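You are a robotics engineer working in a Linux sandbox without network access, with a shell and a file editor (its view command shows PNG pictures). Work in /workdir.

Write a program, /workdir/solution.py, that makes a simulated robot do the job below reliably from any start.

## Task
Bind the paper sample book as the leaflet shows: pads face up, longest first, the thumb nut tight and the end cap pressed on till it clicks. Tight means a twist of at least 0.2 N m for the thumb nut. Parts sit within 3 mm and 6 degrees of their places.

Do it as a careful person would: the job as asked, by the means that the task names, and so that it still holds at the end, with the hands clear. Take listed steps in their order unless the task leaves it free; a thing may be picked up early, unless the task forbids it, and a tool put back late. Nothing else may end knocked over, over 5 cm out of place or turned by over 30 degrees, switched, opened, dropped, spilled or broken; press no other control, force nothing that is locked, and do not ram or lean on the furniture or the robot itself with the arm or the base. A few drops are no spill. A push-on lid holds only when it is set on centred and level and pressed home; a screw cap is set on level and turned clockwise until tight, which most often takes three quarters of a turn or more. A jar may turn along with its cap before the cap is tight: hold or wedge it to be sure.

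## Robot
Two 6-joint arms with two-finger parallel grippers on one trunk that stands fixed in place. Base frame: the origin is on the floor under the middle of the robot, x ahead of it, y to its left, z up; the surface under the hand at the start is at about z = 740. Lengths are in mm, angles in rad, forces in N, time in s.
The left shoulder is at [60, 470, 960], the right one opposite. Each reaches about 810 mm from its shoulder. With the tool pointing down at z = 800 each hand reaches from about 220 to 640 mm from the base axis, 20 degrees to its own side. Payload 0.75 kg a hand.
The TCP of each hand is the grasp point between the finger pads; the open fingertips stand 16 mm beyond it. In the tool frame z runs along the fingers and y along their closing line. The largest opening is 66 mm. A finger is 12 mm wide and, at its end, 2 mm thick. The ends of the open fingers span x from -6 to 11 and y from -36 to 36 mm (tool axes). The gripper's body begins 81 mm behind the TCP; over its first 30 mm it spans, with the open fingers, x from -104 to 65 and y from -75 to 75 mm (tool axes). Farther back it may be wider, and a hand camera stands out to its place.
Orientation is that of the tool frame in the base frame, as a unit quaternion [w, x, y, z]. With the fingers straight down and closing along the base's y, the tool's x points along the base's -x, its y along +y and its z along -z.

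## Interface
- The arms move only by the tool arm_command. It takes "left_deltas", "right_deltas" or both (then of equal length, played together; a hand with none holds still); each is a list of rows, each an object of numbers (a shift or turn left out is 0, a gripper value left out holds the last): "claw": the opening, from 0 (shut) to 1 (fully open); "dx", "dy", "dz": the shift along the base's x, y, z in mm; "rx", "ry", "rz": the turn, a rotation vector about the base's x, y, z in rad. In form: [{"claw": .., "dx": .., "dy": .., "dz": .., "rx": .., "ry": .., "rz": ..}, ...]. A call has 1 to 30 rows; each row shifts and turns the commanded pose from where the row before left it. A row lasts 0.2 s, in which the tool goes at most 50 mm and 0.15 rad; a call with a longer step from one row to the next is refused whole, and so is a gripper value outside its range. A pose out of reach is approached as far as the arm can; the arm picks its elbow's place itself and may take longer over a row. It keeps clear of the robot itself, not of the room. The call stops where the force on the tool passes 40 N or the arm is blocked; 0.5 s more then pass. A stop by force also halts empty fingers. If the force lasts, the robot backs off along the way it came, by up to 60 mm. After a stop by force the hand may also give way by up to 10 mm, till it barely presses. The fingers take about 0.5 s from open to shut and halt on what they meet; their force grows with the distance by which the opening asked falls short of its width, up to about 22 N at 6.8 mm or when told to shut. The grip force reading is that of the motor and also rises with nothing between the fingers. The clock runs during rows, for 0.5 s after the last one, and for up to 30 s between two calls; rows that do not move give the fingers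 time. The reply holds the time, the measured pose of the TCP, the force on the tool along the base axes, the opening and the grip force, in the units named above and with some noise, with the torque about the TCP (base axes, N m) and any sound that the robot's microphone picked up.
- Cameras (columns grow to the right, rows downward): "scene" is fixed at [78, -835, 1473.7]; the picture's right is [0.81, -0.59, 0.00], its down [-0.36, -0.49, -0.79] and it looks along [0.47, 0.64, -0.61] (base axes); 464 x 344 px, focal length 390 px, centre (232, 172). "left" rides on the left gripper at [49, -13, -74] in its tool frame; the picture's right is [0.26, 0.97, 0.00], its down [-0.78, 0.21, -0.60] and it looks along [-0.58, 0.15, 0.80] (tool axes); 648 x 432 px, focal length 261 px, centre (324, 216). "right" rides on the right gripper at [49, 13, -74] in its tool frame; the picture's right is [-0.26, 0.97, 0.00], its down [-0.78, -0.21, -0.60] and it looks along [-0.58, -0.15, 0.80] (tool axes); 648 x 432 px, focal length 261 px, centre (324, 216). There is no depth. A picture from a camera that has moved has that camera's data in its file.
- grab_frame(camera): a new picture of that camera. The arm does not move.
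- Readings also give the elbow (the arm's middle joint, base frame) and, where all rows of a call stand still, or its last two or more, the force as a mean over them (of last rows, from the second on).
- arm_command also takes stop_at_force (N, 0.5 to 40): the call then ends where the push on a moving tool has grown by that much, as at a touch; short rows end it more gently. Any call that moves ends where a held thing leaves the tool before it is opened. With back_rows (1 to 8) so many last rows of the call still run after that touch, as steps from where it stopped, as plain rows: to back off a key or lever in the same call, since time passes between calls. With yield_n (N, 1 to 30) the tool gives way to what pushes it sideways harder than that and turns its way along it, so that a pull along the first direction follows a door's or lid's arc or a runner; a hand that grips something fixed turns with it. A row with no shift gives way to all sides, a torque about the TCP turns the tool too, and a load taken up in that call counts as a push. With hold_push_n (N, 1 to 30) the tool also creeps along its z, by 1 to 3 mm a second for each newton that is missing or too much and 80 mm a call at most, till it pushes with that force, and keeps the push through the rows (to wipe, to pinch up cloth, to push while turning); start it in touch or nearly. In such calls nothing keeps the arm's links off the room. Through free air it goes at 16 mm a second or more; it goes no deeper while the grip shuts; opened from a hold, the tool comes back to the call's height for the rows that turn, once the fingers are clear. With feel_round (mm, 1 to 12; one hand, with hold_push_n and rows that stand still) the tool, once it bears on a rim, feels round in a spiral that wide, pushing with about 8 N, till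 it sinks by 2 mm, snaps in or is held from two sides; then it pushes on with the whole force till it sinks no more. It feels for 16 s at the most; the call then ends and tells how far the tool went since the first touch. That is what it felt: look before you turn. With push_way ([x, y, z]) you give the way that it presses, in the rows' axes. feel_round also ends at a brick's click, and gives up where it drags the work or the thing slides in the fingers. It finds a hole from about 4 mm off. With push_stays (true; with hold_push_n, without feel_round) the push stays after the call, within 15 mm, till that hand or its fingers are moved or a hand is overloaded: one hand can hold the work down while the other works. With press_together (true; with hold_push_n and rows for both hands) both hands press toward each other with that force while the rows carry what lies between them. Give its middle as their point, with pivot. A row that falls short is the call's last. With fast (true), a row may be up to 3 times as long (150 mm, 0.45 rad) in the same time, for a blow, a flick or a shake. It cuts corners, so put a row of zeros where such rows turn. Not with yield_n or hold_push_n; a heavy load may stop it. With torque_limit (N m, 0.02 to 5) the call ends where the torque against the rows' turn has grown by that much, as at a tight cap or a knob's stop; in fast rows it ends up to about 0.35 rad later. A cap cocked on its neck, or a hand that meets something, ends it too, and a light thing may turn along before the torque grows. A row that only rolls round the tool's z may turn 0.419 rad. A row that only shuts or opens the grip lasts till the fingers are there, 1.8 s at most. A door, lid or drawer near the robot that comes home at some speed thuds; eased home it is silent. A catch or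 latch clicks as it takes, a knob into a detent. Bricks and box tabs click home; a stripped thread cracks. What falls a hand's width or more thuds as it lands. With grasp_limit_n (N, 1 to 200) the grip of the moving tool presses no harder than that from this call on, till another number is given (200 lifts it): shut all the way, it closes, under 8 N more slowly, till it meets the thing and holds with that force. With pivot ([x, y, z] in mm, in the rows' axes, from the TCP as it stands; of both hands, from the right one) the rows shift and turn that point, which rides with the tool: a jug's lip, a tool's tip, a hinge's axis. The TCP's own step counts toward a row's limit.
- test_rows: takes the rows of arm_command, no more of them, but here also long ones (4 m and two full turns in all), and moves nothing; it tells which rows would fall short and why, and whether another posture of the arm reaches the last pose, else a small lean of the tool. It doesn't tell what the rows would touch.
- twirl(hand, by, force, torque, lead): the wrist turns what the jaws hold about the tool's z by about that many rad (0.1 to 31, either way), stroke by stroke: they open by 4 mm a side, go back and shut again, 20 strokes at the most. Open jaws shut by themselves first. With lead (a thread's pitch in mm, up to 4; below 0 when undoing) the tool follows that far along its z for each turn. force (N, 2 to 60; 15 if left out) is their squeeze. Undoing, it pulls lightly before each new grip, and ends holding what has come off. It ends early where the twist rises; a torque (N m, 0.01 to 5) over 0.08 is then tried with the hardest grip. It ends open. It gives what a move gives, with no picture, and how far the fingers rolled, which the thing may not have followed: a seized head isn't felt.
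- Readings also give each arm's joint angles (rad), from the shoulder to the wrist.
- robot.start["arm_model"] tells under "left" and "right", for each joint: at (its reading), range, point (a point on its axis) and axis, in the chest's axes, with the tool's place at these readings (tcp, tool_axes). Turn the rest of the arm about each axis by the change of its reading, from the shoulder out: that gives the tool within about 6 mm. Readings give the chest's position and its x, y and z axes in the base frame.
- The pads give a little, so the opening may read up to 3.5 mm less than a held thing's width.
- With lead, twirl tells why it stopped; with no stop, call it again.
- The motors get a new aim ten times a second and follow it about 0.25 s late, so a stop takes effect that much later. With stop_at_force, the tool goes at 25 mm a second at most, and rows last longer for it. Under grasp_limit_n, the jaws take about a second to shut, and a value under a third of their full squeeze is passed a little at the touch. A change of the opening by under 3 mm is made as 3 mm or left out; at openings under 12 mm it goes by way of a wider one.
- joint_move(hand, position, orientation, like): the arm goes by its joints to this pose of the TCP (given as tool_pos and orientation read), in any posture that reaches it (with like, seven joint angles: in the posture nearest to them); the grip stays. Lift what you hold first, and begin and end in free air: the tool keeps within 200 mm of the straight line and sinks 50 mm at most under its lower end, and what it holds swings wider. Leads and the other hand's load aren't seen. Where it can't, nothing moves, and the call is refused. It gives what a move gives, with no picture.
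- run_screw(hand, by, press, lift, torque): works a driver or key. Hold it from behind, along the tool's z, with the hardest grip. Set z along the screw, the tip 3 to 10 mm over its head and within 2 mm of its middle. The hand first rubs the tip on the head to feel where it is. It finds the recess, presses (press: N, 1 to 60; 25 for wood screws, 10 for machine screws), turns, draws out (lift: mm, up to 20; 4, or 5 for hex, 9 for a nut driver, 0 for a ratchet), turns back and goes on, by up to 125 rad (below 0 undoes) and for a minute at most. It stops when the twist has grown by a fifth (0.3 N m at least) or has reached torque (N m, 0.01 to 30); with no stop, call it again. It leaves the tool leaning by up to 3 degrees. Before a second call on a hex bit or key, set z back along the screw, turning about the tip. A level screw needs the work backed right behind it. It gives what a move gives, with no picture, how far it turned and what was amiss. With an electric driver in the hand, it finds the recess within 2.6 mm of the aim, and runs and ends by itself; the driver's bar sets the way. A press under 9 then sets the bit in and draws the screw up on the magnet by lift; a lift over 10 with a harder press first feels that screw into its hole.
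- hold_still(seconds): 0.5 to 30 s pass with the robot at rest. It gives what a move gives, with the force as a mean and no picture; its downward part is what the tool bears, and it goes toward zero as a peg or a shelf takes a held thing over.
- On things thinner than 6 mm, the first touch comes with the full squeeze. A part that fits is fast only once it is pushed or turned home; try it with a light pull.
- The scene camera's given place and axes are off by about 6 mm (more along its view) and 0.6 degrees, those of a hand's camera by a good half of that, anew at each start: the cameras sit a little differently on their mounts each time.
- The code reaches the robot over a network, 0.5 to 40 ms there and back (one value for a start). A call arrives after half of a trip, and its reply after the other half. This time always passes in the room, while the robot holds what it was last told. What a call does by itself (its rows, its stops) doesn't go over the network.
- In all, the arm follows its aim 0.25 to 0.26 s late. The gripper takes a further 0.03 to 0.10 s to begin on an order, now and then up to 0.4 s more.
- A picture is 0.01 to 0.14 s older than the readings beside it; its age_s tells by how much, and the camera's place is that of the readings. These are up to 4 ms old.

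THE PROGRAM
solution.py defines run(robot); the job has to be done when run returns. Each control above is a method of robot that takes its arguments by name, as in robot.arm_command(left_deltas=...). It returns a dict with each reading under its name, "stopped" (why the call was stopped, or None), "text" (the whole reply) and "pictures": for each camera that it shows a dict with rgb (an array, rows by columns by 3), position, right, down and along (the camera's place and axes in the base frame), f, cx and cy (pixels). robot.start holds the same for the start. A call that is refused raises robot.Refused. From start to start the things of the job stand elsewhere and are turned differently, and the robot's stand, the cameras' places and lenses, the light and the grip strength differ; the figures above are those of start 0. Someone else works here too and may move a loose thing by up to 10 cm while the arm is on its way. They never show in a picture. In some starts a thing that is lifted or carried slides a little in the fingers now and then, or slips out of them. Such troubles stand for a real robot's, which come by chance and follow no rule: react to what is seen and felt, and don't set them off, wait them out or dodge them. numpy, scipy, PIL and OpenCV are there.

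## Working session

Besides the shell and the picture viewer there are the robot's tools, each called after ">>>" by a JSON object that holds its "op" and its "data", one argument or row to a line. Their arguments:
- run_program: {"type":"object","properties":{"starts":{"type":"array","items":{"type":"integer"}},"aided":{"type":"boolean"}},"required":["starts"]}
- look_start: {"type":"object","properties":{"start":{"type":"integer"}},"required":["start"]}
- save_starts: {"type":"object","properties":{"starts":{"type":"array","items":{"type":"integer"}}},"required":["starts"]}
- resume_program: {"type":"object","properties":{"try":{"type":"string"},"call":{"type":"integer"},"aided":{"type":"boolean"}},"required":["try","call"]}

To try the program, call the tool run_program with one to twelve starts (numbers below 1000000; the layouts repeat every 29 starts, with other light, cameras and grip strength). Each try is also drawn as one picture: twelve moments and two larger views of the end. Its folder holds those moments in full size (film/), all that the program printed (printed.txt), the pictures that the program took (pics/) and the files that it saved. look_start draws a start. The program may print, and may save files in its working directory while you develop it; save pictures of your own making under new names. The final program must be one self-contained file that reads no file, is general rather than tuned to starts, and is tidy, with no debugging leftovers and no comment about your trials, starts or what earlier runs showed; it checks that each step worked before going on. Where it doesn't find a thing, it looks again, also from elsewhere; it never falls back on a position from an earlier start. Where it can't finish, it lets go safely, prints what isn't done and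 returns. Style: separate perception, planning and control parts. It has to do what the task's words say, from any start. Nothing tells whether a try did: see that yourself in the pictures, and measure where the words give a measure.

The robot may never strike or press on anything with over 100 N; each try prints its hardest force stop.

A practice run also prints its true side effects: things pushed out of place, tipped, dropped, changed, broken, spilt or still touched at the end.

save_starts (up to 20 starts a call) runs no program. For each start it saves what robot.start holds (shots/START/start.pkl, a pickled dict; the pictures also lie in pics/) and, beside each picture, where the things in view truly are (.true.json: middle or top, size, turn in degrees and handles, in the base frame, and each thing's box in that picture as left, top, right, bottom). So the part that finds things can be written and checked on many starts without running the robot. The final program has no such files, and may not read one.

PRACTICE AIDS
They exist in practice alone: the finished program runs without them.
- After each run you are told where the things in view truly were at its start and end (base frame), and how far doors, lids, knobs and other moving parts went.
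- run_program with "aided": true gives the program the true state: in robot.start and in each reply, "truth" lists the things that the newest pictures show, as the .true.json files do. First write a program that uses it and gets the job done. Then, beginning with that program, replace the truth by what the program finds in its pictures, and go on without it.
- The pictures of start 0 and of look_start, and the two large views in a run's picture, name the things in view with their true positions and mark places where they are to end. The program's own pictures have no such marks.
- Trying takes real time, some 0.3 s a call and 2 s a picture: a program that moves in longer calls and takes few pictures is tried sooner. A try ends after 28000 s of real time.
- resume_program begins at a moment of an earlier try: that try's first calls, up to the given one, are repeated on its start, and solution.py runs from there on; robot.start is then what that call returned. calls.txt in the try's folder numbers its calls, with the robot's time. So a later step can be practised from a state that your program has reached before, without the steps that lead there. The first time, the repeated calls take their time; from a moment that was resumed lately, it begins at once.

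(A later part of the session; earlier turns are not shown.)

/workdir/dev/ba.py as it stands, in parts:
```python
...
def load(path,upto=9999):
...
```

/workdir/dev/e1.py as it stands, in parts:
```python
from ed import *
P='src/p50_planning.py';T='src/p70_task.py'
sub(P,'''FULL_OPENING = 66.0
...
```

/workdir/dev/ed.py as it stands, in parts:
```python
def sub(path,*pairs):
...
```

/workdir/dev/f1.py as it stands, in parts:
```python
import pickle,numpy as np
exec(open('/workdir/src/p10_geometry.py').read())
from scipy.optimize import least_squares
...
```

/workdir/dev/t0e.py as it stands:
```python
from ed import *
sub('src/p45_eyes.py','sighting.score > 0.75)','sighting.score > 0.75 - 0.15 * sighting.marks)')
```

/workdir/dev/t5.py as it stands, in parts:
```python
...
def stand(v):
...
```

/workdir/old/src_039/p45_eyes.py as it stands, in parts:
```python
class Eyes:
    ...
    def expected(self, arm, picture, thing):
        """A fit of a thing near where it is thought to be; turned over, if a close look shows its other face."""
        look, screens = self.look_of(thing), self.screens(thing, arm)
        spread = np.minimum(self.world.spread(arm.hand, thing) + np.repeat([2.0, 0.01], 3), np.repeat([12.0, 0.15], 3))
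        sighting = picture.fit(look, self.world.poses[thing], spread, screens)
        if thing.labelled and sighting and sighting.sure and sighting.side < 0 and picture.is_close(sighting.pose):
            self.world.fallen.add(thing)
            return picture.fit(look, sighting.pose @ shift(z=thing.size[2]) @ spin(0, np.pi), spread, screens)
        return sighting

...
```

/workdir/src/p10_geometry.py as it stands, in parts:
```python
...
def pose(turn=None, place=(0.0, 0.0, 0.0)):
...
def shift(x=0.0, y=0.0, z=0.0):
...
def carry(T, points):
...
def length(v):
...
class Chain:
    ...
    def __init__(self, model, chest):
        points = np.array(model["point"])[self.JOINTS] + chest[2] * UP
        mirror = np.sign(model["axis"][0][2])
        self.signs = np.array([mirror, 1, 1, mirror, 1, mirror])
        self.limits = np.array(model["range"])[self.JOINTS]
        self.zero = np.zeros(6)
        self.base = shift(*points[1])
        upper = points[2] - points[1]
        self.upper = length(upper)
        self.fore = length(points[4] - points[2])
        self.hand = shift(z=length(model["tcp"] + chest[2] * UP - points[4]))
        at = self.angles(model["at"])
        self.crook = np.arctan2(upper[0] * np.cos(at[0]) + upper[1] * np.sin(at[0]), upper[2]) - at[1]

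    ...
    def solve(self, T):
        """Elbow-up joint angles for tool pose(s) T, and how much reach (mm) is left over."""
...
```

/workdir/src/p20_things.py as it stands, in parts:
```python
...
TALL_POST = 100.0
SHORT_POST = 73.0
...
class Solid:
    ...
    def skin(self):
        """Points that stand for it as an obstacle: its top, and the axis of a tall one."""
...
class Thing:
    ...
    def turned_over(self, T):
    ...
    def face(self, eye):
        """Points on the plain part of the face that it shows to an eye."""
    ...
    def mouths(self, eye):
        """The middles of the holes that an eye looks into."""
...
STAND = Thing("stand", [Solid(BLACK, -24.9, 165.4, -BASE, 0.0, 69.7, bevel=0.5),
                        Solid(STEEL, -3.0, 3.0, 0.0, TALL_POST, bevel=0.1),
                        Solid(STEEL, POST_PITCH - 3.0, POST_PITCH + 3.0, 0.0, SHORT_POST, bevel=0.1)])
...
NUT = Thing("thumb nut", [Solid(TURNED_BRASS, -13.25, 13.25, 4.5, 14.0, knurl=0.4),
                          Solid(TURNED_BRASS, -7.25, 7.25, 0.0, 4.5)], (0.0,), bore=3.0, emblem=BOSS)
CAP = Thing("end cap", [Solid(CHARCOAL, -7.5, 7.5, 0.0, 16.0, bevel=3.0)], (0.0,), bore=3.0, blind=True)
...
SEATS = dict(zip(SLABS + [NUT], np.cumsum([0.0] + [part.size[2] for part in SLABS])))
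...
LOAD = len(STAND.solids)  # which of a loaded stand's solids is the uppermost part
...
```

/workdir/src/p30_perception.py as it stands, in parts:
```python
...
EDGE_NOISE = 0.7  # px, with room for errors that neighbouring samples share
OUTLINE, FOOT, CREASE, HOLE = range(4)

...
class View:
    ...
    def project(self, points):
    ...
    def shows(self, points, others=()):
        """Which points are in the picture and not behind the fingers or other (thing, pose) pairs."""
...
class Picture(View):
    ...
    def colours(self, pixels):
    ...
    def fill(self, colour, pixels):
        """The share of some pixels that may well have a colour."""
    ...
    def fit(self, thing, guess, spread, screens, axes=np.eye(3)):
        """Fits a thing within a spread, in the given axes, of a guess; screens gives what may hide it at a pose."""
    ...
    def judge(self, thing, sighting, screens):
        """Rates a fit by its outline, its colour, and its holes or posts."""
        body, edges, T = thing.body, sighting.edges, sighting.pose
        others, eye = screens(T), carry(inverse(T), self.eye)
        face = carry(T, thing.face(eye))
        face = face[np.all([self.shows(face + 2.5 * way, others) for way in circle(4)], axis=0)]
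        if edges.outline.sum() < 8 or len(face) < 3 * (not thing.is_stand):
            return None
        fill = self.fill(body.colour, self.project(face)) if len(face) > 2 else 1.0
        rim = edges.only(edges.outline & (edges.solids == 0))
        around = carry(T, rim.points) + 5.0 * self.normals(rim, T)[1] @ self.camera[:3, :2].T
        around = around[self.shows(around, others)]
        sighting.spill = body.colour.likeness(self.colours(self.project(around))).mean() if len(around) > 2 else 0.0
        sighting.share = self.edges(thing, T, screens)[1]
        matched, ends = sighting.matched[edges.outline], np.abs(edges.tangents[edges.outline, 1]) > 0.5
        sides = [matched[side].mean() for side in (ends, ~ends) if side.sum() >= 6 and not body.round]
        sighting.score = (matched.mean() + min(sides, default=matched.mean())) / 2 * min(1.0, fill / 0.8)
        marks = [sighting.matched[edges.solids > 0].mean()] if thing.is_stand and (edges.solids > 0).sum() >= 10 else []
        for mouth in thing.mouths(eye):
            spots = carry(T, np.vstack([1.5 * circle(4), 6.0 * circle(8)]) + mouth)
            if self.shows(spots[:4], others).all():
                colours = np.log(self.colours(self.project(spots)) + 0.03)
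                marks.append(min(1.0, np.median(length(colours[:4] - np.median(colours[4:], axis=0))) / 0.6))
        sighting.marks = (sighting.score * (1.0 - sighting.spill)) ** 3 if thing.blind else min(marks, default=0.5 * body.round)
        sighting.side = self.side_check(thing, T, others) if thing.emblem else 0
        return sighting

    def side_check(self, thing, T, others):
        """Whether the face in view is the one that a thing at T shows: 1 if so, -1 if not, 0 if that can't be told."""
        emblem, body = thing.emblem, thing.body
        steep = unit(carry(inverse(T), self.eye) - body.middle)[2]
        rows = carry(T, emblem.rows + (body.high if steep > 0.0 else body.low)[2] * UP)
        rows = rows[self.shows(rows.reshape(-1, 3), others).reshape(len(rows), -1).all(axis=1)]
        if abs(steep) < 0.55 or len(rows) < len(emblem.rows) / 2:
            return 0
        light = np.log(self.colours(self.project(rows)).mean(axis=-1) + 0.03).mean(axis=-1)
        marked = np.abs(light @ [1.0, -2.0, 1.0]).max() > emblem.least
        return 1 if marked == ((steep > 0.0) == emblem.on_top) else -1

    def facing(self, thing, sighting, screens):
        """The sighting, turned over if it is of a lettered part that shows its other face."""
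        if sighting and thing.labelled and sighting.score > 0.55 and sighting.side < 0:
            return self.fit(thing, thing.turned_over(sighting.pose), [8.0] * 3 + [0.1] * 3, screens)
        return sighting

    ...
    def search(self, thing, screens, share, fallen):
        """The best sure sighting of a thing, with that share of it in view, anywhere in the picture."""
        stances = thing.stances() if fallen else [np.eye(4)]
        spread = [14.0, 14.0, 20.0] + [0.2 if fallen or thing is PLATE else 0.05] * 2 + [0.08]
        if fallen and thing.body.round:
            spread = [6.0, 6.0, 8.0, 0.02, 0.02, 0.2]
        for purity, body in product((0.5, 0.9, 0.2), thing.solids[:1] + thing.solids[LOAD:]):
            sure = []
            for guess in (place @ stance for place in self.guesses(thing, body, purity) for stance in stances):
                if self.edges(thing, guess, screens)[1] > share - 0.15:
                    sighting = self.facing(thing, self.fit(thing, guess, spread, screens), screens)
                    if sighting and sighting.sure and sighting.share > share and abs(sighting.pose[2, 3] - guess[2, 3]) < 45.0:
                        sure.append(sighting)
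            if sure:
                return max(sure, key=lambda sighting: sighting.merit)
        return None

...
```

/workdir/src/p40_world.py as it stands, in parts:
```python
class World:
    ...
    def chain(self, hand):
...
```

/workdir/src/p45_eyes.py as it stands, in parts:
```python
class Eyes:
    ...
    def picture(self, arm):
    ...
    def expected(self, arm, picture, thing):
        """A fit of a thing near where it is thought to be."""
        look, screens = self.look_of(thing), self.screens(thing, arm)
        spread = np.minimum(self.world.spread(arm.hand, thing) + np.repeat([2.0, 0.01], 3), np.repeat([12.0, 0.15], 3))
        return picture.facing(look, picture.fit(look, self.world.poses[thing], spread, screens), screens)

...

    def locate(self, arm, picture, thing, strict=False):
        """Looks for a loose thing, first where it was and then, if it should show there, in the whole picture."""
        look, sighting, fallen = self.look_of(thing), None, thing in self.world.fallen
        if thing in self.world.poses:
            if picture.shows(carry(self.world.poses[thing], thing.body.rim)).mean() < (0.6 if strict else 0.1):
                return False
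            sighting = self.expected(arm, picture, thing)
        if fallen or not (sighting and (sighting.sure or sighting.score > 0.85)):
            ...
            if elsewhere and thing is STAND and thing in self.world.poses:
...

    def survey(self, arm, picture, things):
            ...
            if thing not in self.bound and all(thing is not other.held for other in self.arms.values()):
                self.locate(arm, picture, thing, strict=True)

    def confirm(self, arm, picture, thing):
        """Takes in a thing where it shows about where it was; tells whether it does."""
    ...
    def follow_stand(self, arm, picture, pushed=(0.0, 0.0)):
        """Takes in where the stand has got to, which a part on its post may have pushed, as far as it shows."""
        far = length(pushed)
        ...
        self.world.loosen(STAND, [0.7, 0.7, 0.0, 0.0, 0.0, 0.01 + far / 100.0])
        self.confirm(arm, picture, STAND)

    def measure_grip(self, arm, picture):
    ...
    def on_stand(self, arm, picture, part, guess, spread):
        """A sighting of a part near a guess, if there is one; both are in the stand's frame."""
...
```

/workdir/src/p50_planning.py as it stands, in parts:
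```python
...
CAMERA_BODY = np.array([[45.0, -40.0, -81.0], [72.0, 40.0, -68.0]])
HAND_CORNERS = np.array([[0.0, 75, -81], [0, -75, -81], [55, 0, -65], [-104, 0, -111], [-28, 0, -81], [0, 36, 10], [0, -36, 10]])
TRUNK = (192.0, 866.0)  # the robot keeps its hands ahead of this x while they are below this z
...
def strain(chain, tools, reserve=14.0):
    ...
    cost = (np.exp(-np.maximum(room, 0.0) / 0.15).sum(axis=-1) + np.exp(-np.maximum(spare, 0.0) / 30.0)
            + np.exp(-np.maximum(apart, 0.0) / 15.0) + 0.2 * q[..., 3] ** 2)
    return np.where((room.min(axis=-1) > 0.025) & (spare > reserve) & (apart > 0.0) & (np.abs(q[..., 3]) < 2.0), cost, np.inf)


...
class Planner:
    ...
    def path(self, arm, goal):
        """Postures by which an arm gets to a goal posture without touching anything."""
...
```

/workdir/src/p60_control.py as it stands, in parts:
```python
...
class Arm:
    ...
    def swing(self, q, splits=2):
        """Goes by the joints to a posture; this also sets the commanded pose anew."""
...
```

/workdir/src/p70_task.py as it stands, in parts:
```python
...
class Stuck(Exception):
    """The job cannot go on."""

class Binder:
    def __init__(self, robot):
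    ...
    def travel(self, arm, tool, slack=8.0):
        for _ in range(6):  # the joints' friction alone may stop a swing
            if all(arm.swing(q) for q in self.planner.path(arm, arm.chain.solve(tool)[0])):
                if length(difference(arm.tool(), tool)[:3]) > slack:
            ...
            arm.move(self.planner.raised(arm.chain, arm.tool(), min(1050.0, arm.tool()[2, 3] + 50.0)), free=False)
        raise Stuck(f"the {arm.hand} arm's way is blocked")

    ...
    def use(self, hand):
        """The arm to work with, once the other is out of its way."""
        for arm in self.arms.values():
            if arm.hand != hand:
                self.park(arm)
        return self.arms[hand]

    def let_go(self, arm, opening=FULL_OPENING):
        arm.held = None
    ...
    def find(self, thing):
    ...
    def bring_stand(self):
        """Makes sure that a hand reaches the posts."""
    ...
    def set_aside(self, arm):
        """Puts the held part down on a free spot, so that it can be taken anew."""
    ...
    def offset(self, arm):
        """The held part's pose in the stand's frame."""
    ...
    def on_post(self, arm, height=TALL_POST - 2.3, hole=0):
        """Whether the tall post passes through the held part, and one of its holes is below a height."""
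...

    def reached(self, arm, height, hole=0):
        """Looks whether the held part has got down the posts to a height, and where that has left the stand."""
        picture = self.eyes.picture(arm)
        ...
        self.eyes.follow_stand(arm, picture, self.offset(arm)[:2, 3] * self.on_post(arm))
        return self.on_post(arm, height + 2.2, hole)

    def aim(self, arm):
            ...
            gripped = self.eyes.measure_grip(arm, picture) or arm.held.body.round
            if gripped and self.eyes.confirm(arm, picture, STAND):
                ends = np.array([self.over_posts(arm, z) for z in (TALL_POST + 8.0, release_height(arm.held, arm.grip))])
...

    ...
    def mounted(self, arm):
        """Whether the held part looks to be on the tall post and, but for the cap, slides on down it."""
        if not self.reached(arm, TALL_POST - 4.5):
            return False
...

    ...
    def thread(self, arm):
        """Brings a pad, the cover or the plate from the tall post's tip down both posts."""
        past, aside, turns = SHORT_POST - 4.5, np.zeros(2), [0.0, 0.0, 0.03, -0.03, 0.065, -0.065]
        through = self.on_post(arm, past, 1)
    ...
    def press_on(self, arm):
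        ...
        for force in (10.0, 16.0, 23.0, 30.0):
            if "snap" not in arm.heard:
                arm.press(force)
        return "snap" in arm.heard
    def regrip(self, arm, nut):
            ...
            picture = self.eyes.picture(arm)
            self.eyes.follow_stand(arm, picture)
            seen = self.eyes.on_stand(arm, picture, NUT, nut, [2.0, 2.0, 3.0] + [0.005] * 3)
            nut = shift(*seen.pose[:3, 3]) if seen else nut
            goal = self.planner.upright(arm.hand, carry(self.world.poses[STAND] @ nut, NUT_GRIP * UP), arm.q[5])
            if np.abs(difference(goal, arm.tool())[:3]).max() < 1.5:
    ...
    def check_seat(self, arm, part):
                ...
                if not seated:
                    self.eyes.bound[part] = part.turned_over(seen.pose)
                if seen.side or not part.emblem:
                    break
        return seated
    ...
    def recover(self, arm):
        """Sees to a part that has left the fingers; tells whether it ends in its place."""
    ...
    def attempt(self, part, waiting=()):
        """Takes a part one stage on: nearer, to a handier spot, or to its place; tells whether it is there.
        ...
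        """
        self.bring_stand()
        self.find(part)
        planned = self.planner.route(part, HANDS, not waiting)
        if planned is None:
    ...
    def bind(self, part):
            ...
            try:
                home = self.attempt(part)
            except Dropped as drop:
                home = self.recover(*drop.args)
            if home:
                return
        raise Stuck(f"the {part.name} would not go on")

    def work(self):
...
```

```bash
cd /workdir/dev; cat > e2.py <<'EOF'
from ed import *
G='src/p10_geometry.py';V='src/p30_perception.py';E='src/p45_eyes.py';P='src/p50_planning.py';T='src/p70_task.py'
sub(G,'''        self.zero = np.zeros(6)
''','''        self.zero = np.zeros(6)
        self.barred = []  # postures that the arm has failed to get to
''')
sub(P,'''HAND_CORNERS = np.array([[0.0, 75, -81], [0, -75, -81], [55, 0, -65], [-104, 0, -111], [-28, 0, -81], [0, 36, 10], [0, -36, 10]])''',
'''HAND_CORNERS = np.array([[0.0, 75, -81], [0, -75, -81], [55, 0, -65], [-104, 0, -111], [-28, 0, -81], [0, 36, 10], [0, -36, 10],
                         [0, 0, -200]])''',
'''0.2 * q[..., 3] ** 2)
''','''0.2 * q[..., 3] ** 2)
    cost += sum(10.0 * (np.abs(q - barred)[..., :5].max(axis=-1) < 0.25) for barred in chain.barred)
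''')
sub(V,'''        for mouth in thing.mouths(eye):
            spots = carry''','''        for load in thing.solids[LOAD:]:
            spots = carry(T, load.middle + (load.skin() - load.middle) * [0.7, 0.7, 1.0])
            spots = spots[self.shows(spots, others)]
            marks += [min(1.0, self.fill(load.colour, self.project(spots)) / 0.4)] if len(spots) > 5 else []
        for mouth in thing.mouths(eye):
            spots = carry''',
'''        light = np.log(self.colours(self.project(rows)).mean(axis=-1) + 0.03).mean(axis=-1)
        marked = np.abs(light @ [1.0, -2.0, 1.0]).max() > emblem.least
''','''        pixels = self.project(rows)
        light = np.log(self.colours(pixels).mean(axis=-1) + 0.03).mean(axis=-1)
        marked = np.abs(light @ [1.0, -2.0, 1.0]).max() > emblem.least
        if thing.labelled and not marked and length(pixels[:, 0] - pixels[:, 2]).min() < LEGIBLE:
            return 0
''',
'''OUTLINE, FOOT''','''LEGIBLE = 6.0  # px across the rows in which lettering is looked for, from which on it cannot be missed
OUTLINE, FOOT''',
'''    def facing(self, thing, sighting, screens):
        """The sighting, turned over if it is of a lettered part that shows its other face."""
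        if sighting and thing.labelled''','''    def facing(self, thing, sighting, screens, fallen):
        """The sighting, turned over if it is of a lettered part that has fallen and shows its other face."""
        if fallen and sighting and thing.labelled''',
'''self.fit(thing, guess, spread, screens), screens)''','''self.fit(thing, guess, spread, screens), screens, fallen)''')
sub(E,'''        return picture.facing(look, picture.fit(look, self.world.poses[thing], spread, screens), screens)''',
'''        sighting = picture.fit(look, self.world.poses[thing], spread, screens)
        return picture.facing(look, sighting, screens, thing in self.world.fallen)''',
'''    def locate(self, arm, picture, thing, strict=False):
        """Looks for a loose thing, first where it was and then, if it should show there, in the whole picture."""''',
'''    def locate(self, arm, picture, thing, strict=False, shown=0.1):
        """Looks for a loose thing where it was and then in the whole picture, if that share of it should show there."""''',
'''< (0.6 if strict else 0.1):''','''< shown:''',
'''thing, strict=True)''','''thing, strict=True, shown=0.6)''',
'''        """Takes in where the stand has got to, which a part on its post may have pushed, as far as it shows."""''',
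'''        """Takes in where the stand has got to, which a part on its post may have pushed; tells whether it shows."""''',
'''        self.confirm(arm, picture, STAND)
''','''        return self.confirm(arm, picture, STAND)
''')
sub(T,'''class Binder:''','''class Blocked(Stuck):
    """An arm does not get where it is sent."""


class Binder:''',
'''        for _ in range(6):  # the joints' friction alone may stop a swing
            if all(arm.swing(q) for q in self.planner.path(arm, arm.chain.solve(tool)[0])):''',
'''        goal = arm.chain.solve(tool)[0]
        for _ in range(6):  # the joints' friction alone may stop a swing
            if all(arm.swing(q) for q in self.planner.path(arm, goal)):''',
'''        raise Stuck(f"the {arm.hand} arm's way is blocked")''','''        arm.nominal.barred.append(goal)
        raise Blocked(f"the {arm.hand} arm's way is blocked")''',
'''    def reached(self, arm, height, hole=0):
        """Looks whether the held part has got down the posts to a height, and where that has left the stand."""''',
'''    def reached(self, arm, height=TALL_POST - 2.3, hole=0):
        """Looks whether the held part has got down the posts below a height, and where that has left the stand."""''',
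'''self.on_post(arm, height + 2.2, hole)''','''self.on_post(arm, height, hole)''',
'''self.reached(arm, TALL_POST - 4.5)''','''self.reached(arm)''',
'''past, aside, turns = SHORT_POST - 4.5,''','''past, aside, turns = SHORT_POST - 2.0,''',
'''            if gripped and self.eyes.confirm(arm, picture, STAND):''',
'''            if gripped and (self.eyes.confirm(arm, picture, STAND) or self.eyes.locate(arm, picture, STAND, strict=True)):''',
'''            if "snap" not in arm.heard:
''','''            if "snap" not in arm.heard and self.offset(arm)[2, 3] > SEATS[CAP] - 8.0:
''',
'''            self.eyes.follow_stand(arm, picture)
            seen = self.eyes.on_stand(arm, picture, NUT, nut, [2.0, 2.0, 3.0] + [0.005] * 3)
            nut = shift(*seen.pose[:3, 3]) if seen else nut
''','''            followed = self.eyes.follow_stand(arm, picture)
            seen = self.eyes.on_stand(arm, picture, NUT, nut, [2.0, 2.0, 3.0] + [0.005] * 3)
            nut = shift(*seen.pose[:3, 3]) if seen else nut
            if not followed and length(nut[:2, 3]) > 1.5:  # the post is where its nut is
                self.eyes.follow_stand(arm, picture, nut[:2, 3])
                nut = shift(z=nut[2, 3])
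''',
'''                    self.eyes.bound[part] = part.turned_over(seen.pose)
''','''                    self.eyes.bound[part] = part.turned_over(seen.pose)
                    self.world.fallen.add(part)
''',
'''        self.bring_stand()
        self.find(part)
''','''        for arm in self.arms.values():
            if arm.held:
                self.set_aside(arm)
        self.bring_stand()
        self.find(part)
''',
'''            try:
                home = self.attempt(part)
            except Dropped as drop:
                home = self.recover(*drop.args)
            if home:
                return
''','''            with suppress(Blocked):
                try:
                    self.attempt(part)
                except Dropped as drop:
                    self.recover(*drop.args)
            if part in self.eyes.bound:
                return
''')
EOF
python3 e2.py; cat k11.py | head -40; ls data | head; ls data | wc -l
```

```text
"""replay runs; dump rectified label patches of accepted sightings"""
from replay import *
import lib,sys,re
from k9_truth import truth_of
XS=np.arange(0.5,26,1.0);YS=np.arange(-22,22.1,1.0)
def go(run):
    out=[];ob=lib.World.observe;os_=lib.Eyes.on_stand;cur={}
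    def onpic(i,B,arm,p): cur.update(i=i,B=B,p=p,arm=arm)
    def rec(kind,th,g):
        if not th.labelled: return
        B,p=cur['B'],cur['p'];t,age=truth_of(B.robot,th)
        if t is None or age>0: return
        eye=carry(inverse(g.pose),p.eye);steep=unit(eye-th.body.middle)[2]
        pts=carry(g.pose,np.array([[th.body.high[0]-x,y,th.size[2]*(steep>0)] for x in XS for y in YS]))
        sh=p.shows(pts,B.eyes.screens(th,cur['arm'])(g.pose)).reshape(len(XS),-1)
        px=p.project(pts).reshape(len(XS),-1,2)
        if length(carry(g.pose,th.body.middle)-t['centre'])>25: return
        out.append(dict(run=run,i=cur['i'],kind=kind,name=th.name,side=g.side,score=g.score,d=length(p.eye-g.pose[:3,3]),steep=steep,up=t['tilt']<90,
            patch=p.colours(px),shown=sh,scale=length(px[11,22]-px[0,22])/11))
    def o(s,hand,th,g):
        rec('loose',th,g);return ob(s,hand,th,g)
    def n(s,arm,p,part,guess,spread):
        g=p.fit(part,s.world.poses[STAND]@guess,spread,s.screens(part,arm))
        if g and g.score>.45: rec('seat',part,g)
        return os_(s,arm,p,part,guess,spread)
    lib.World.observe=o;lib.Eyes.on_stand=n
    R=Fake(run);B=Binder(R);lib.note=lib.checkpoint=lambda *a:None
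    f=B.eyes.picture
    def g(arm):
        p=f(arm);onpic(R.i,B,arm,p);return p
    B.eyes.picture=g
    if run.startswith('039'):
        class RR:
            log=[];
            @property
            def seen(s):
                d={}
                for j in range(R.i+1):
                    r=R.L[j][2]
                    if isinstance(r,dict):
030_start28.pkl
030_start30.pkl
030_start31.pkl
030_start33.pkl
030_start34.pkl
030_start36.pkl
030_start38.pkl
030_start39.pkl
030_start41.pkl
030_start47.pkl
24
```

```bash
cd /workdir; wc -l src/*; cat src/p70_task.py
```

```text
   179 src/p10_geometry.py
   218 src/p20_things.py
   408 src/p30_perception.py
   118 src/p40_world.py
   131 src/p45_eyes.py
   435 src/p50_planning.py
   175 src/p60_control.py
   557 src/p70_task.py
  2221 total


# =============================================================================
# The job: each step is tried, checked, and tried again where it went wrong.
# =============================================================================

PARKED = {"left": shift(290.0, 500.0, 1000.0) @ DOWN, "right": shift(290.0, -500.0, 1000.0) @ DOWN}
STROKE = 1.5 * np.pi  # an odd number of quarter turns, so that each new grip centres the nut the other way
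TIGHT = 0.3  # N m; half as much again as is asked for, since the readings are rough


class Stuck(Exception):
    """The job cannot go on."""


class Blocked(Stuck):
    """An arm does not get where it is sent."""


class Binder:
    def __init__(self, robot):
        start = robot.start
        self.robot = robot
        self.world = World({hand: Chain(start["arm_model"][hand], start["chest position"]) for hand in HANDS})
        self.arms = {hand: Arm(robot, hand, self.world) for hand in HANDS}
        self.eyes = Eyes(robot, self.world, self.arms)
        self.planner = Planner(self.world, self.eyes)
        self.to_do = list(PARTS)
        self.presses = dict.fromkeys(PARTS, 12.0)  # how far under a part's top an outstretched arm aims to slide it

    # ----- getting about -----

    def travel(self, arm, tool, slack=8.0):
        goal = arm.chain.solve(tool)[0]
        for _ in range(6):  # the joints' friction alone may stop a swing
            if all(arm.swing(q) for q in self.planner.path(arm, goal)):
                if length(difference(arm.tool(), tool)[:3]) > slack:
                    arm.move(tool, 120.0, free=False)
                return
            arm.move(self.planner.raised(arm.chain, arm.tool(), min(1050.0, arm.tool()[2, 3] + 50.0)), free=False)
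        arm.nominal.barred.append(goal)
        raise Blocked(f"the {arm.hand} arm's way is blocked")

    def rise(self, arm):
        """Goes straight up till the hand, and what it holds, is above the posts."""
        top = TABLE + BASE + TALL_POST + 36.0
        if arm.tool()[2, 3] < top - 3.0:
            arm.move(self.planner.raised(arm.chain, arm.tool(), top), 120.0, free=False)

    def park(self, arm):
        if length(arm.tool()[:3, 3] - PARKED[arm.hand][:3, 3]) > 60.0:
            self.travel(arm, PARKED[arm.hand], 50.0)

    def use(self, hand):
        """The arm to work with, once the other is out of its way."""
        for arm in self.arms.values():
            if arm.hand != hand:
                self.park(arm)
        return self.arms[hand]

    def let_go(self, arm, opening=FULL_OPENING):
        arm.held = None
        arm.set_opening(opening)

    # ----- finding things -----

    def sweep(self, wanted, shifted=0.0, whole=False):
        """Looks over the table, strip by strip, till the wanted things are found."""
        taken = []
        for hand, tool in self.planner.sweep(shifted, [arm.hand for arm in self.arms.values() if arm.held]):
            arm = self.use(hand)
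            self.travel(arm, tool, 50.0)
            picture = self.eyes.picture(arm)
            self.eyes.survey(arm, picture, THINGS)
            taken += [] if arm.held else [(arm, arm.q, picture)]
            if not whole and all(thing in self.world.poses for thing in wanted):
                break
        for arm, q, picture in taken:
            picture.camera = arm.chain.tool(q) @ self.world.mounts[arm.hand]
            self.eyes.floor.note(picture)

    def find(self, thing):
        for shifted in (0.0, 60.0, -45.0):
            if thing not in self.world.poses:
                self.sweep([thing], shifted)
            if thing not in self.world.poses and thing is not STAND:
                self.world.fallen.add(thing)
        if thing not in self.world.poses:
            raise Stuck(f"the {thing.name} is nowhere to be seen")

    def looks(self, arm, thing, near=None, close=True):
        """Pictures that show a thing: a close one, then two from farther off and from different sides."""
        if not arm.held and arm.opening < FULL_OPENING - 5.0:
            arm.set_opening(FULL_OPENING)
        tried = []
        for wide in (False, True, True)[not close:]:
            views = [T for T in self.planner.views(arm, thing, near, wide=wide)
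                     if all(length(difference(T, other)[3:]) > 0.9 for other in tried)]
            if views:
                tried += views[:wide]
                self.travel(arm, views[0])
                picture = self.eyes.picture(arm)
                if self.eyes.locate(arm, picture, thing, strict=wide):
                    yield picture

    def inspect(self, arm, thing, near=None, close=True):
        """A picture that shows a thing; without one, the thing counts as lost."""
        picture = next(self.looks(arm, thing, near, close), None)
        if picture is None:
            self.world.forget(thing)
        return picture

    def seek(self, arm, part, last):
        """Looks for a part that has fallen from a pose."""
        self.world.fallen.add(part)
        self.world.put(part, level(*last[:2, 3], TABLE, heading(last)), World.UNKNOWN)
        self.inspect(arm, part, close=False)

    # ----- moving things -----

    def haul(self, arm, goal):
        """Moves against a drag, which makes the soft arm trail."""
        trail = arm.move(goal, 40.0, free=False)[:2]
        if 3.0 < length(trail) < 25.0:
            arm.move(shift(*-trail) @ goal, 40.0, free=False)

    def bring_stand(self):
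        """Makes sure that a hand reaches the posts."""
        for _ in range(5):
            self.find(STAND)
            if any(self.planner.can_bind(hand, self.world.poses[STAND]) for hand in HANDS):
                return
            if not self.move_stand():
                break
        raise Stuck("the stand's posts are out of reach")

    def move_stand(self, wanted=None, hands=HANDS):
        """Drags the stand within reach of one of the hands, and clear of wanted tool poses; tells whether there is a way to."""
        plan = self.planner.drag(wanted, hands)
        if plan is None:
            return False
        arm = self.use(plan[0])
        if self.inspect(arm, STAND, plan[1]):
            plan = self.planner.drag(wanted, hands)
            if plan and plan[0] == arm.hand:
                self.drag_stand(arm, *plan[1:])
        return True

    def drag_stand(self, arm, tool, step, end):
        arm.set_opening(24.0)
        self.travel(arm, backed(tool, HOVER))
        self.straddle(arm, tool)
        arm.set_opening(0.0)
        if arm.opening > POST.size[0] / 2:
            self.haul(arm, shift(*step) @ arm.tool())
            self.world.put(STAND, end, [5.0, 5.0, 1.0, 0.01, 0.01, 0.5])
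        arm.set_opening(24.0)
        arm.move(backed(arm.tool(), HOVER), free=False)
        self.inspect(arm, STAND)

    def look_round(self, arm, part, near):
        """A picture of a part, in which its neighbours and the rests about it are found too."""
        picture = self.inspect(arm, part, near)
        if picture:
            self.eyes.survey(arm, picture, [thing for thing in self.world.poses if thing is not part])
            self.eyes.rails = picture.rails()
        return picture

    def free(self, part, waiting):
        """Sees to a part that has no route: the stand comes to it or gets out of its way, or it is slid to a better place."""
        stand, takers = self.world.poses[STAND], self.planner.takers(part)
        if takers and not waiting and not self.planner.serves(stand, None, takers) and self.move_stand(None, takers):
            return
        if part.body.round or self.planner.pull(part, waiting) is None:
            wanted = self.planner.hindered(part)
            if wanted is not None and not self.planner.serves(stand, wanted) and self.move_stand(wanted):
                return
        hand, touch = self.planner.fingertips_on(part)
        arm, before = self.use(hand), self.world.poses[part]
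        self.world.loosen(part, [5.0] * 3 + [0.1] * 3)
        if self.look_round(arm, part, touch) and length(difference(self.world.poses[part], before)[:2]) < 20.0:
            plan = self.planner.pull(part, waiting)
            if plan and plan.blocker:
                self.attempt(plan.blocker, (*waiting, part))
            elif plan and plan.hand == arm.hand:
                self.pull(arm, part, plan)

    def pull(self, arm, part, plan):
        """Slides a part with the fingertips on its top; where they slip, they press harder the next time."""
        goal = shift(*plan.step) @ self.world.poses[part]
        softness = np.clip(length(plan.tool[:2, 3] - arm.chain.base[:2, 3]) / 600.0, 0.6, 1.0) ** 2
        arm.set_opening(plan.opening)
        self.travel(arm, shift(z=25.0) @ plan.tool)
        arm.move(shift(z=8.0) @ plan.tool, 50.0)
        arm.move(shift(z=-3.0) @ plan.tool, 30.0, free=False)
        self.haul(arm, shift(*plan.step) @ shift(z=-softness * self.presses[part]) @ plan.tool)
        arm.move(shift(z=30.0) @ arm.tool(), free=False)
        self.world.put(part, goal, [8.0, 8.0, 1.0, 0.01, 0.01, 0.1])
        self.planner.setbacks.pop(part, None)
        if self.inspect(arm, part) and length(difference(self.world.poses[part], goal)[:2]) > length(plan.step) / 2:
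            self.presses[part] = min(self.presses[part] + 6.0, 24.0)

    def approach(self, arm, part, route, to_posts):
        """Goes over a part and looks at it and its neighbours from there; gives the route that then holds."""
        if not self.look_round(arm, part, self.world.poses[part] @ route.grasp.tool):
            return None
        for _ in range(4):
            route = self.planner.route(part, [arm.hand], to_posts, route.grasp)
            if route is None:
                break
            hover = backed(self.world.poses[part] @ route.grasp.tool, HOVER)
            gap = difference(hover, arm.tool())
            if length(gap[:3]) < 25.0 and length(gap[3:]) < 0.2:
                return route
            self.travel(arm, hover)
            if not self.eyes.locate(arm, self.eyes.picture(arm), part):
                return route
        return None

    def straddle(self, arm, tool):
        """Brings the open fingers down round a part; tells whether they got there."""
        if length(arm.move(backed(tool, 14.0))[:3]) > 15.0:
            return False
        for _ in range(3):
            if length(arm.move(backed(tool, 7.0), 40.0)[:2]) < 2.0:
                break
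        high = arm.move(tool, 30.0, free=False)[2]
        if high > 1.0:
            arm.lower(min(high, 6.0))
        return (arm.tool() - tool)[2, 3] < 3.5

    def pick(self, arm, part, grasp):
        """Takes up a part; tells whether it sits in the fingers."""
        lay = self.world.poses[part]
        on_another = carry(lay, part.hull())[:, 2].min() > REST + 5.0
        tool = shift(z=2.5 * on_another) @ lay @ grasp.tool
        if grasp.opening < arm.opening - 3.0:
            arm.set_opening(grasp.opening)
        if self.straddle(arm, tool):
            arm.set_opening(0.0)
            if -2.5 < grasp.width - arm.opening < 5.0:
                self.world.forget(part)
                self.world.floors[part] = TABLE
                arm.held, arm.grip = part, inverse(arm.tool()) @ lay
                arm.grip[1, 3] = inverse(grasp.tool)[1, 3]
                arm.move(self.planner.lifted(arm), free=False)
                if self.eyes.measure_grip(arm, self.eyes.picture(arm)) or part.body.round:
                    return True
                arm.move(tool, 40.0, free=False)
            self.let_go(arm, grasp.opening)
        arm.move(backed(tool, HOVER), free=False)
        self.world.put(part, lay, [8.0] * 3 + [0.1] * 3)
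        return False

    def put_down(self, arm, spot):
        """Sets the held part on a spot; one that has swung round in the fingers may end any way up."""
        part, grip = arm.held, arm.grip
        self.travel(arm, shift(z=35.0) @ spot @ inverse(grip))
        steady = self.eyes.measure_grip(arm, self.eyes.picture(arm)) and length(difference(arm.grip, grip)[3:]) < 0.15
        tool = spot @ inverse(arm.grip if steady else grip)
        arm.move(shift(z=10.0) @ tool, free=steady)
        arm.move(shift(z=0.3) @ tool, 30.0, free=False)
        self.world.put(part, arm.tool() @ arm.grip, [3.0] * 3 + [0.03] * 3)
        self.let_go(arm, arm.opening + 20.0)
        arm.move(backed(arm.tool(), HOVER), free=False)
        if not steady or slope(spot) > 0.1 or part in self.world.fallen:
            self.seek(arm, part, spot)

    def set_aside(self, arm):
        """Puts the held part down on a free spot, so that it can be taken anew."""
        self.rise(arm)
        spot = self.planner.aside(self.use(arm.hand))
        if spot is None:
            raise Stuck(f"there is no room to put the {arm.held.name} down")
        self.put_down(arm, spot)

    # ----- binding -----

    def over_posts(self, arm, height, aside=(0.0, 0.0), turn=0.0):
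        """The tool pose that has the held part in line with the posts, at a height over the base."""
        seat = self.world.poses[STAND] @ level(*aside, height, turn)
        if arm.held.body.round:
            return self.planner.upright(arm.hand, seat[:3, 3], 0.0) @ shift(*-arm.grip[:3, 3])
        return seat @ inverse(arm.grip)

    def offset(self, arm):
        """The held part's pose in the stand's frame."""
        return inverse(self.world.poses[STAND]) @ arm.tool() @ arm.grip

    def on_post(self, arm, height=TALL_POST - 2.3, hole=0):
        """Whether the tall post passes through the held part, and one of its holes is below a height."""
        T = self.offset(arm)
        return (length(T[:2, 3]) < min(9.0, 0.45 * arm.held.size[1]) and slope(T) < 0.2
                and T[2, 3] + hole * POST_PITCH * T[2, 0] < height)

    def reached(self, arm, height=TALL_POST - 2.3, hole=0):
        """Looks whether the held part has got down the posts below a height, and where that has left the stand."""
        picture = self.eyes.picture(arm)
        self.eyes.measure_grip(arm, picture)
        self.eyes.follow_stand(arm, picture, self.offset(arm)[:2, 3] * self.on_post(arm))
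        return self.on_post(arm, height, hole)

    def aim(self, arm):
        """Sees the stand and the held part in one picture, from just beside the posts; tells whether it can go on."""
        for attempt in range(6):
            tools = np.array([self.over_posts(arm, TALL_POST + high, far * way[:2])
                              for high in (22.0, 36.0) for far in (14.0, 28.0, 45.0, 70.0) for way in circle(8)])
            views = self.planner.views(arm, STAND, self.over_posts(arm, TALL_POST), tools)
            if not views:
                break
            self.travel(arm, views[attempt % len(views)], 5.0)
            picture = self.eyes.picture(arm)
            gripped = self.eyes.measure_grip(arm, picture) or arm.held.body.round
            if gripped and (self.eyes.confirm(arm, picture, STAND) or self.eyes.locate(arm, picture, STAND, strict=True)):
                ends = np.array([self.over_posts(arm, z) for z in (TALL_POST + 8.0, release_height(arm.held, arm.grip))])
                return slope(ends[0] @ DOWN) < 0.64 and np.isfinite(strain(arm.chain, ends, 8.0)).all()
            if attempt % 2:
                if not gripped:
                    break
                helper = next(hand for hand in HANDS if hand != arm.hand)
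                self.inspect(self.use(helper), STAND, close=False)
                self.find(STAND)
                self.use(arm.hand)
        return False

    def line_up(self, arm):
        """Brings the held part to where a turn of the shoulder alone sets it on the tall post."""
        goal, hole = self.over_posts(arm, TALL_POST), arm.grip[:3, 3]
        q = arm.chain.solve(goal)[0]
        q[1] += 8.0 / arm.chain.jacobian(q)[2, 1]
        low = TALL_POST + 8.0 - self.offset(arm)[2, 3]
        if low > 0.0:
            arm.move(shift(z=low + 4.0) @ arm.tool(), free=False)
        arm.move(arm.chain.tool(q), 60.0)
        for allowed in np.linspace(0.5, 1.0, 5):
            wrist = arm.turns_to(goal, hole) * [0, 0, 0, 1, 1, 1]
            miss = length(arm.chain.jacobian(arm.q)[:3] @ wrist)
            if miss > 3.5 or self.offset(arm)[2, 3] < TALL_POST + 2.5:
                arm.move(arm.chain.tool(q), 30.0)
            elif miss > allowed:
                arm.turn(wrist)
            else:
                break

    def mounted(self, arm):
        """Whether the held part looks to be on the tall post and, but for the cap, slides on down it."""
        if not self.reached(arm):
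            return False
        if arm.held is CAP or self.on_post(arm, TALL_POST - 10.0):
            return True
        return arm.move(self.over_posts(arm, TALL_POST - 14.0), 40.0, free=False)[2] < 7.5

    def mount(self, arm):
        """Gets the held part's hole onto the tall post: by sight, and by feel where that is not enough."""
        for _ in range(3):
            if not self.aim(arm):
                return False
            self.line_up(arm)
            arm.lower(self.offset(arm)[2, 3] - TALL_POST + 4.5)
            short = self.offset(arm)[2, 3] - TALL_POST
            if short > 0.8:  # the joint's friction has held it back
                arm.lower(2.0 * short + 9.0)
            if self.mounted(arm):
                return True
            arm.feel_round()
            if self.mounted(arm):
                return True
            self.rise(arm)
        return False

    def thread(self, arm):
        """Brings a pad, the cover or the plate from the tall post's tip down both posts."""
        past, aside, turns = SHORT_POST - 2.0, np.zeros(2), [0.0, 0.0, 0.03, -0.03, 0.065, -0.065]
        through = self.on_post(arm, past, 1)
        while not through:
            if not (turns and self.on_post(arm)):
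                return False
            turn = turns.pop(0)
            arm.move(self.over_posts(arm, SHORT_POST + 4.0, aside, turn), 50.0, free=False)
            arm.move(self.over_posts(arm, SHORT_POST - 7.0, aside, turn), 20.0, free=False)
            through = self.reached(arm, past, 1)
            aside = np.clip(aside - self.offset(arm)[:2, 3], -1.5, 1.5)
            if not through and self.on_post(arm, SHORT_POST + 4.0):
                arm.feel_round()
                through = self.reached(arm, past, 1)
        if arm.move(self.over_posts(arm, release_height(arm.held, arm.grip)), 50.0, free=False)[2] > 10.0:
            arm.feel_round()
        return True

    def slip_on(self, arm):
        """Brings the nut down to just over the thread."""
        if not self.on_post(arm, THREAD_START + 12.0):
            arm.move(self.over_posts(arm, THREAD_START + 2.0), 30.0, free=False)
        return True

    def press_on(self, arm):
        """Presses the cap home, harder and harder till it clicks."""
        arm.lower(max(0.0, self.offset(arm)[2, 3] - SEATS[CAP]))
        for force in (10.0, 16.0, 23.0, 30.0):
            if "snap" not in arm.heard and self.offset(arm)[2, 3] > SEATS[CAP] - 8.0:
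                arm.press(force)
        return "snap" in arm.heard

    def regrip(self, arm, nut):
        """Shuts the fingers on the nut where it is seen near a guess, in the stand's frame; gives that pose."""
        for _ in range(3):
            picture = self.eyes.picture(arm)
            followed = self.eyes.follow_stand(arm, picture)
            seen = self.eyes.on_stand(arm, picture, NUT, nut, [2.0, 2.0, 3.0] + [0.005] * 3)
            nut = shift(*seen.pose[:3, 3]) if seen else nut
            if not followed and length(nut[:2, 3]) > 1.5:  # the post is where its nut is
                self.eyes.follow_stand(arm, picture, nut[:2, 3])
                nut = shift(z=nut[2, 3])
            goal = self.planner.upright(arm.hand, carry(self.world.poses[STAND] @ nut, NUT_GRIP * UP), arm.q[5])
            if np.abs(difference(goal, arm.tool())[:3]).max() < 1.5:
                break
            arm.move(goal, 30.0)
        arm.relax(0.3)
        arm.set_opening(0.0)
        return nut if NUT.size[0] - arm.opening < 8.0 else None

    def stroke(self, arm, friction):
        """Turns the nut clockwise through one stroke, in small steps while it bears; tells whether it is tight."""
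        while arm.q[5] < STROKE / 2 - 0.1 and not arm.roll(STROKE / 2 - arm.q[5], torque_limit=0.12):
            twists = []
            while arm.q[5] < STROKE / 2 + 0.45 and (len(twists) < 4 or np.mean(twists[-4:]) > 0.1):
                arm.roll(0.03)
                twists.append(arm.twist() - friction)
                if sum(twists[-3:]) / 3 > TIGHT or sum(twists[-12:]) / 12 > 0.8 * TIGHT:
                    return True
                if len(twists) > 30:
                    return False
        return False

    def tighten(self, arm):
        """Screws down the nut that lies loose on the thread; tells whether it was there."""
        nut, frictions = shift(z=THREAD_START), []
        for _ in range(20):
            arm.relax()
            arm.roll(-STROKE / 2 - arm.q[5], 0.4)
            frictions.append(-arm.twist())
            nut = self.regrip(arm, nut)
            tight = nut is not None and self.stroke(arm, max(0.0, np.mean(frictions)))
            seated = tight and nut[2, 3] < SEATS[NUT] + 2.5
            if tight and not seated:  # it binds on the thread: back off and start it anew
                arm.roll(-STROKE / 2 - arm.q[5])
            self.let_go(arm, NUT.size[0] + 18.0)
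            if seated or nut is None:
                return seated
        raise Stuck("the thumb nut does not get tight")

    def check_seat(self, arm, part):
        """Looks whether a pad, the cover or the plate lies in its place on the stand, face up."""
        seated = False
        for picture in self.looks(arm, STAND):
            seen = self.eyes.on_stand(arm, picture, part, self.eyes.bound[part], [0.5, 0.5, 2.0, 0.02, 0.02, 0.02])
            if seen and in_place(part, seen.pose):
                seated = seen.side >= 0
                if not seated:
                    self.eyes.bound[part] = part.turned_over(seen.pose)
                    self.world.fallen.add(part)
                if seen.side or not part.emblem:
                    break
        return seated

    def finish(self, arm):
        """Lets go of a part that is on the posts and sees it home; tells whether it is."""
        part = arm.held
        self.let_go(arm, part.size[1] + 19.0)
        self.eyes.bound[part] = shift(z=SEATS[part])
        home = self.tighten(arm) if part is NUT else part is not CAP or "snap" in arm.heard
        self.rise(arm)
        if home and (part.body.round or self.check_seat(arm, part)):
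            return True
        stand = self.world.poses[STAND]
        self.world.put(part, stand @ self.eyes.bound.pop(part), World.UNKNOWN)
        if self.inspect(arm, part) and not part.body.round and in_place(part, inverse(stand) @ self.world.poses[part]):
            self.world.forget(part)
            self.eyes.bound[part] = shift(z=SEATS[part])
        return part in self.eyes.bound

    def recover(self, arm):
        """Sees to a part that has left the fingers; tells whether it ends in its place."""
        if STAND in self.world.poses and self.on_post(arm):
            return self.finish(arm)
        part, last = arm.held, arm.tool() @ arm.grip
        self.let_go(arm)
        self.seek(arm, part, last)
        return False

    def attempt(self, part, waiting=()):
        """Takes a part one stage on: nearer, to a handier spot, or to its place; tells whether it is there.

        Where other parts are waiting for it to be out of their way, it goes to a free spot only.
        """
        for arm in self.arms.values():
            if arm.held:
                self.set_aside(arm)
        self.bring_stand()
        self.find(part)
        planned = self.planner.route(part, HANDS, not waiting)
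        if planned is None:
            self.free(part, waiting)
            return False
        arm = self.use(planned.hand)
        route = self.approach(arm, part, planned, not waiting)
        if route is None or not self.pick(arm, part, route.grasp):
            self.planner.setbacks.setdefault(part, []).append(route or planned)
            return False
        self.planner.setbacks.pop(part, None)
        if route.spot is not None:
            self.put_down(arm, route.spot)
            return False
        arm.heard = ""
        if self.mount(arm) and {NUT: self.slip_on, CAP: self.press_on}.get(part, self.thread)(arm):
            return self.finish(arm)
        self.set_aside(arm)
        return False

    def bind(self, part):
        for _ in range(16):
            with suppress(Blocked):
                try:
                    self.attempt(part)
                except Dropped as drop:
                    self.recover(*drop.args)
            if part in self.eyes.bound:
                return
        raise Stuck(f"the {part.name} would not go on")

    def work(self):
        self.sweep(THINGS, whole=True)
        while self.to_do:
            self.bind(self.to_do[0])
            del self.to_do[0]

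    def withdraw(self):
        """Puts down what is still held and takes the hands away."""
        for arm in self.arms.values():
            with suppress(Stuck, Dropped):
                if arm.held:
                    self.set_aside(arm)
            with suppress(Stuck, Dropped):
                self.rise(arm)
                self.park(arm)


def run(robot):
    binder = Binder(robot)
    try:
        binder.work()
    except Stuck as trouble:
        print(f"Stopped, because {trouble}. Not done: {', '.join(part.name for part in binder.to_do)}.")
    else:
        print("The book is bound.")
    finally:
        binder.withdraw()
```

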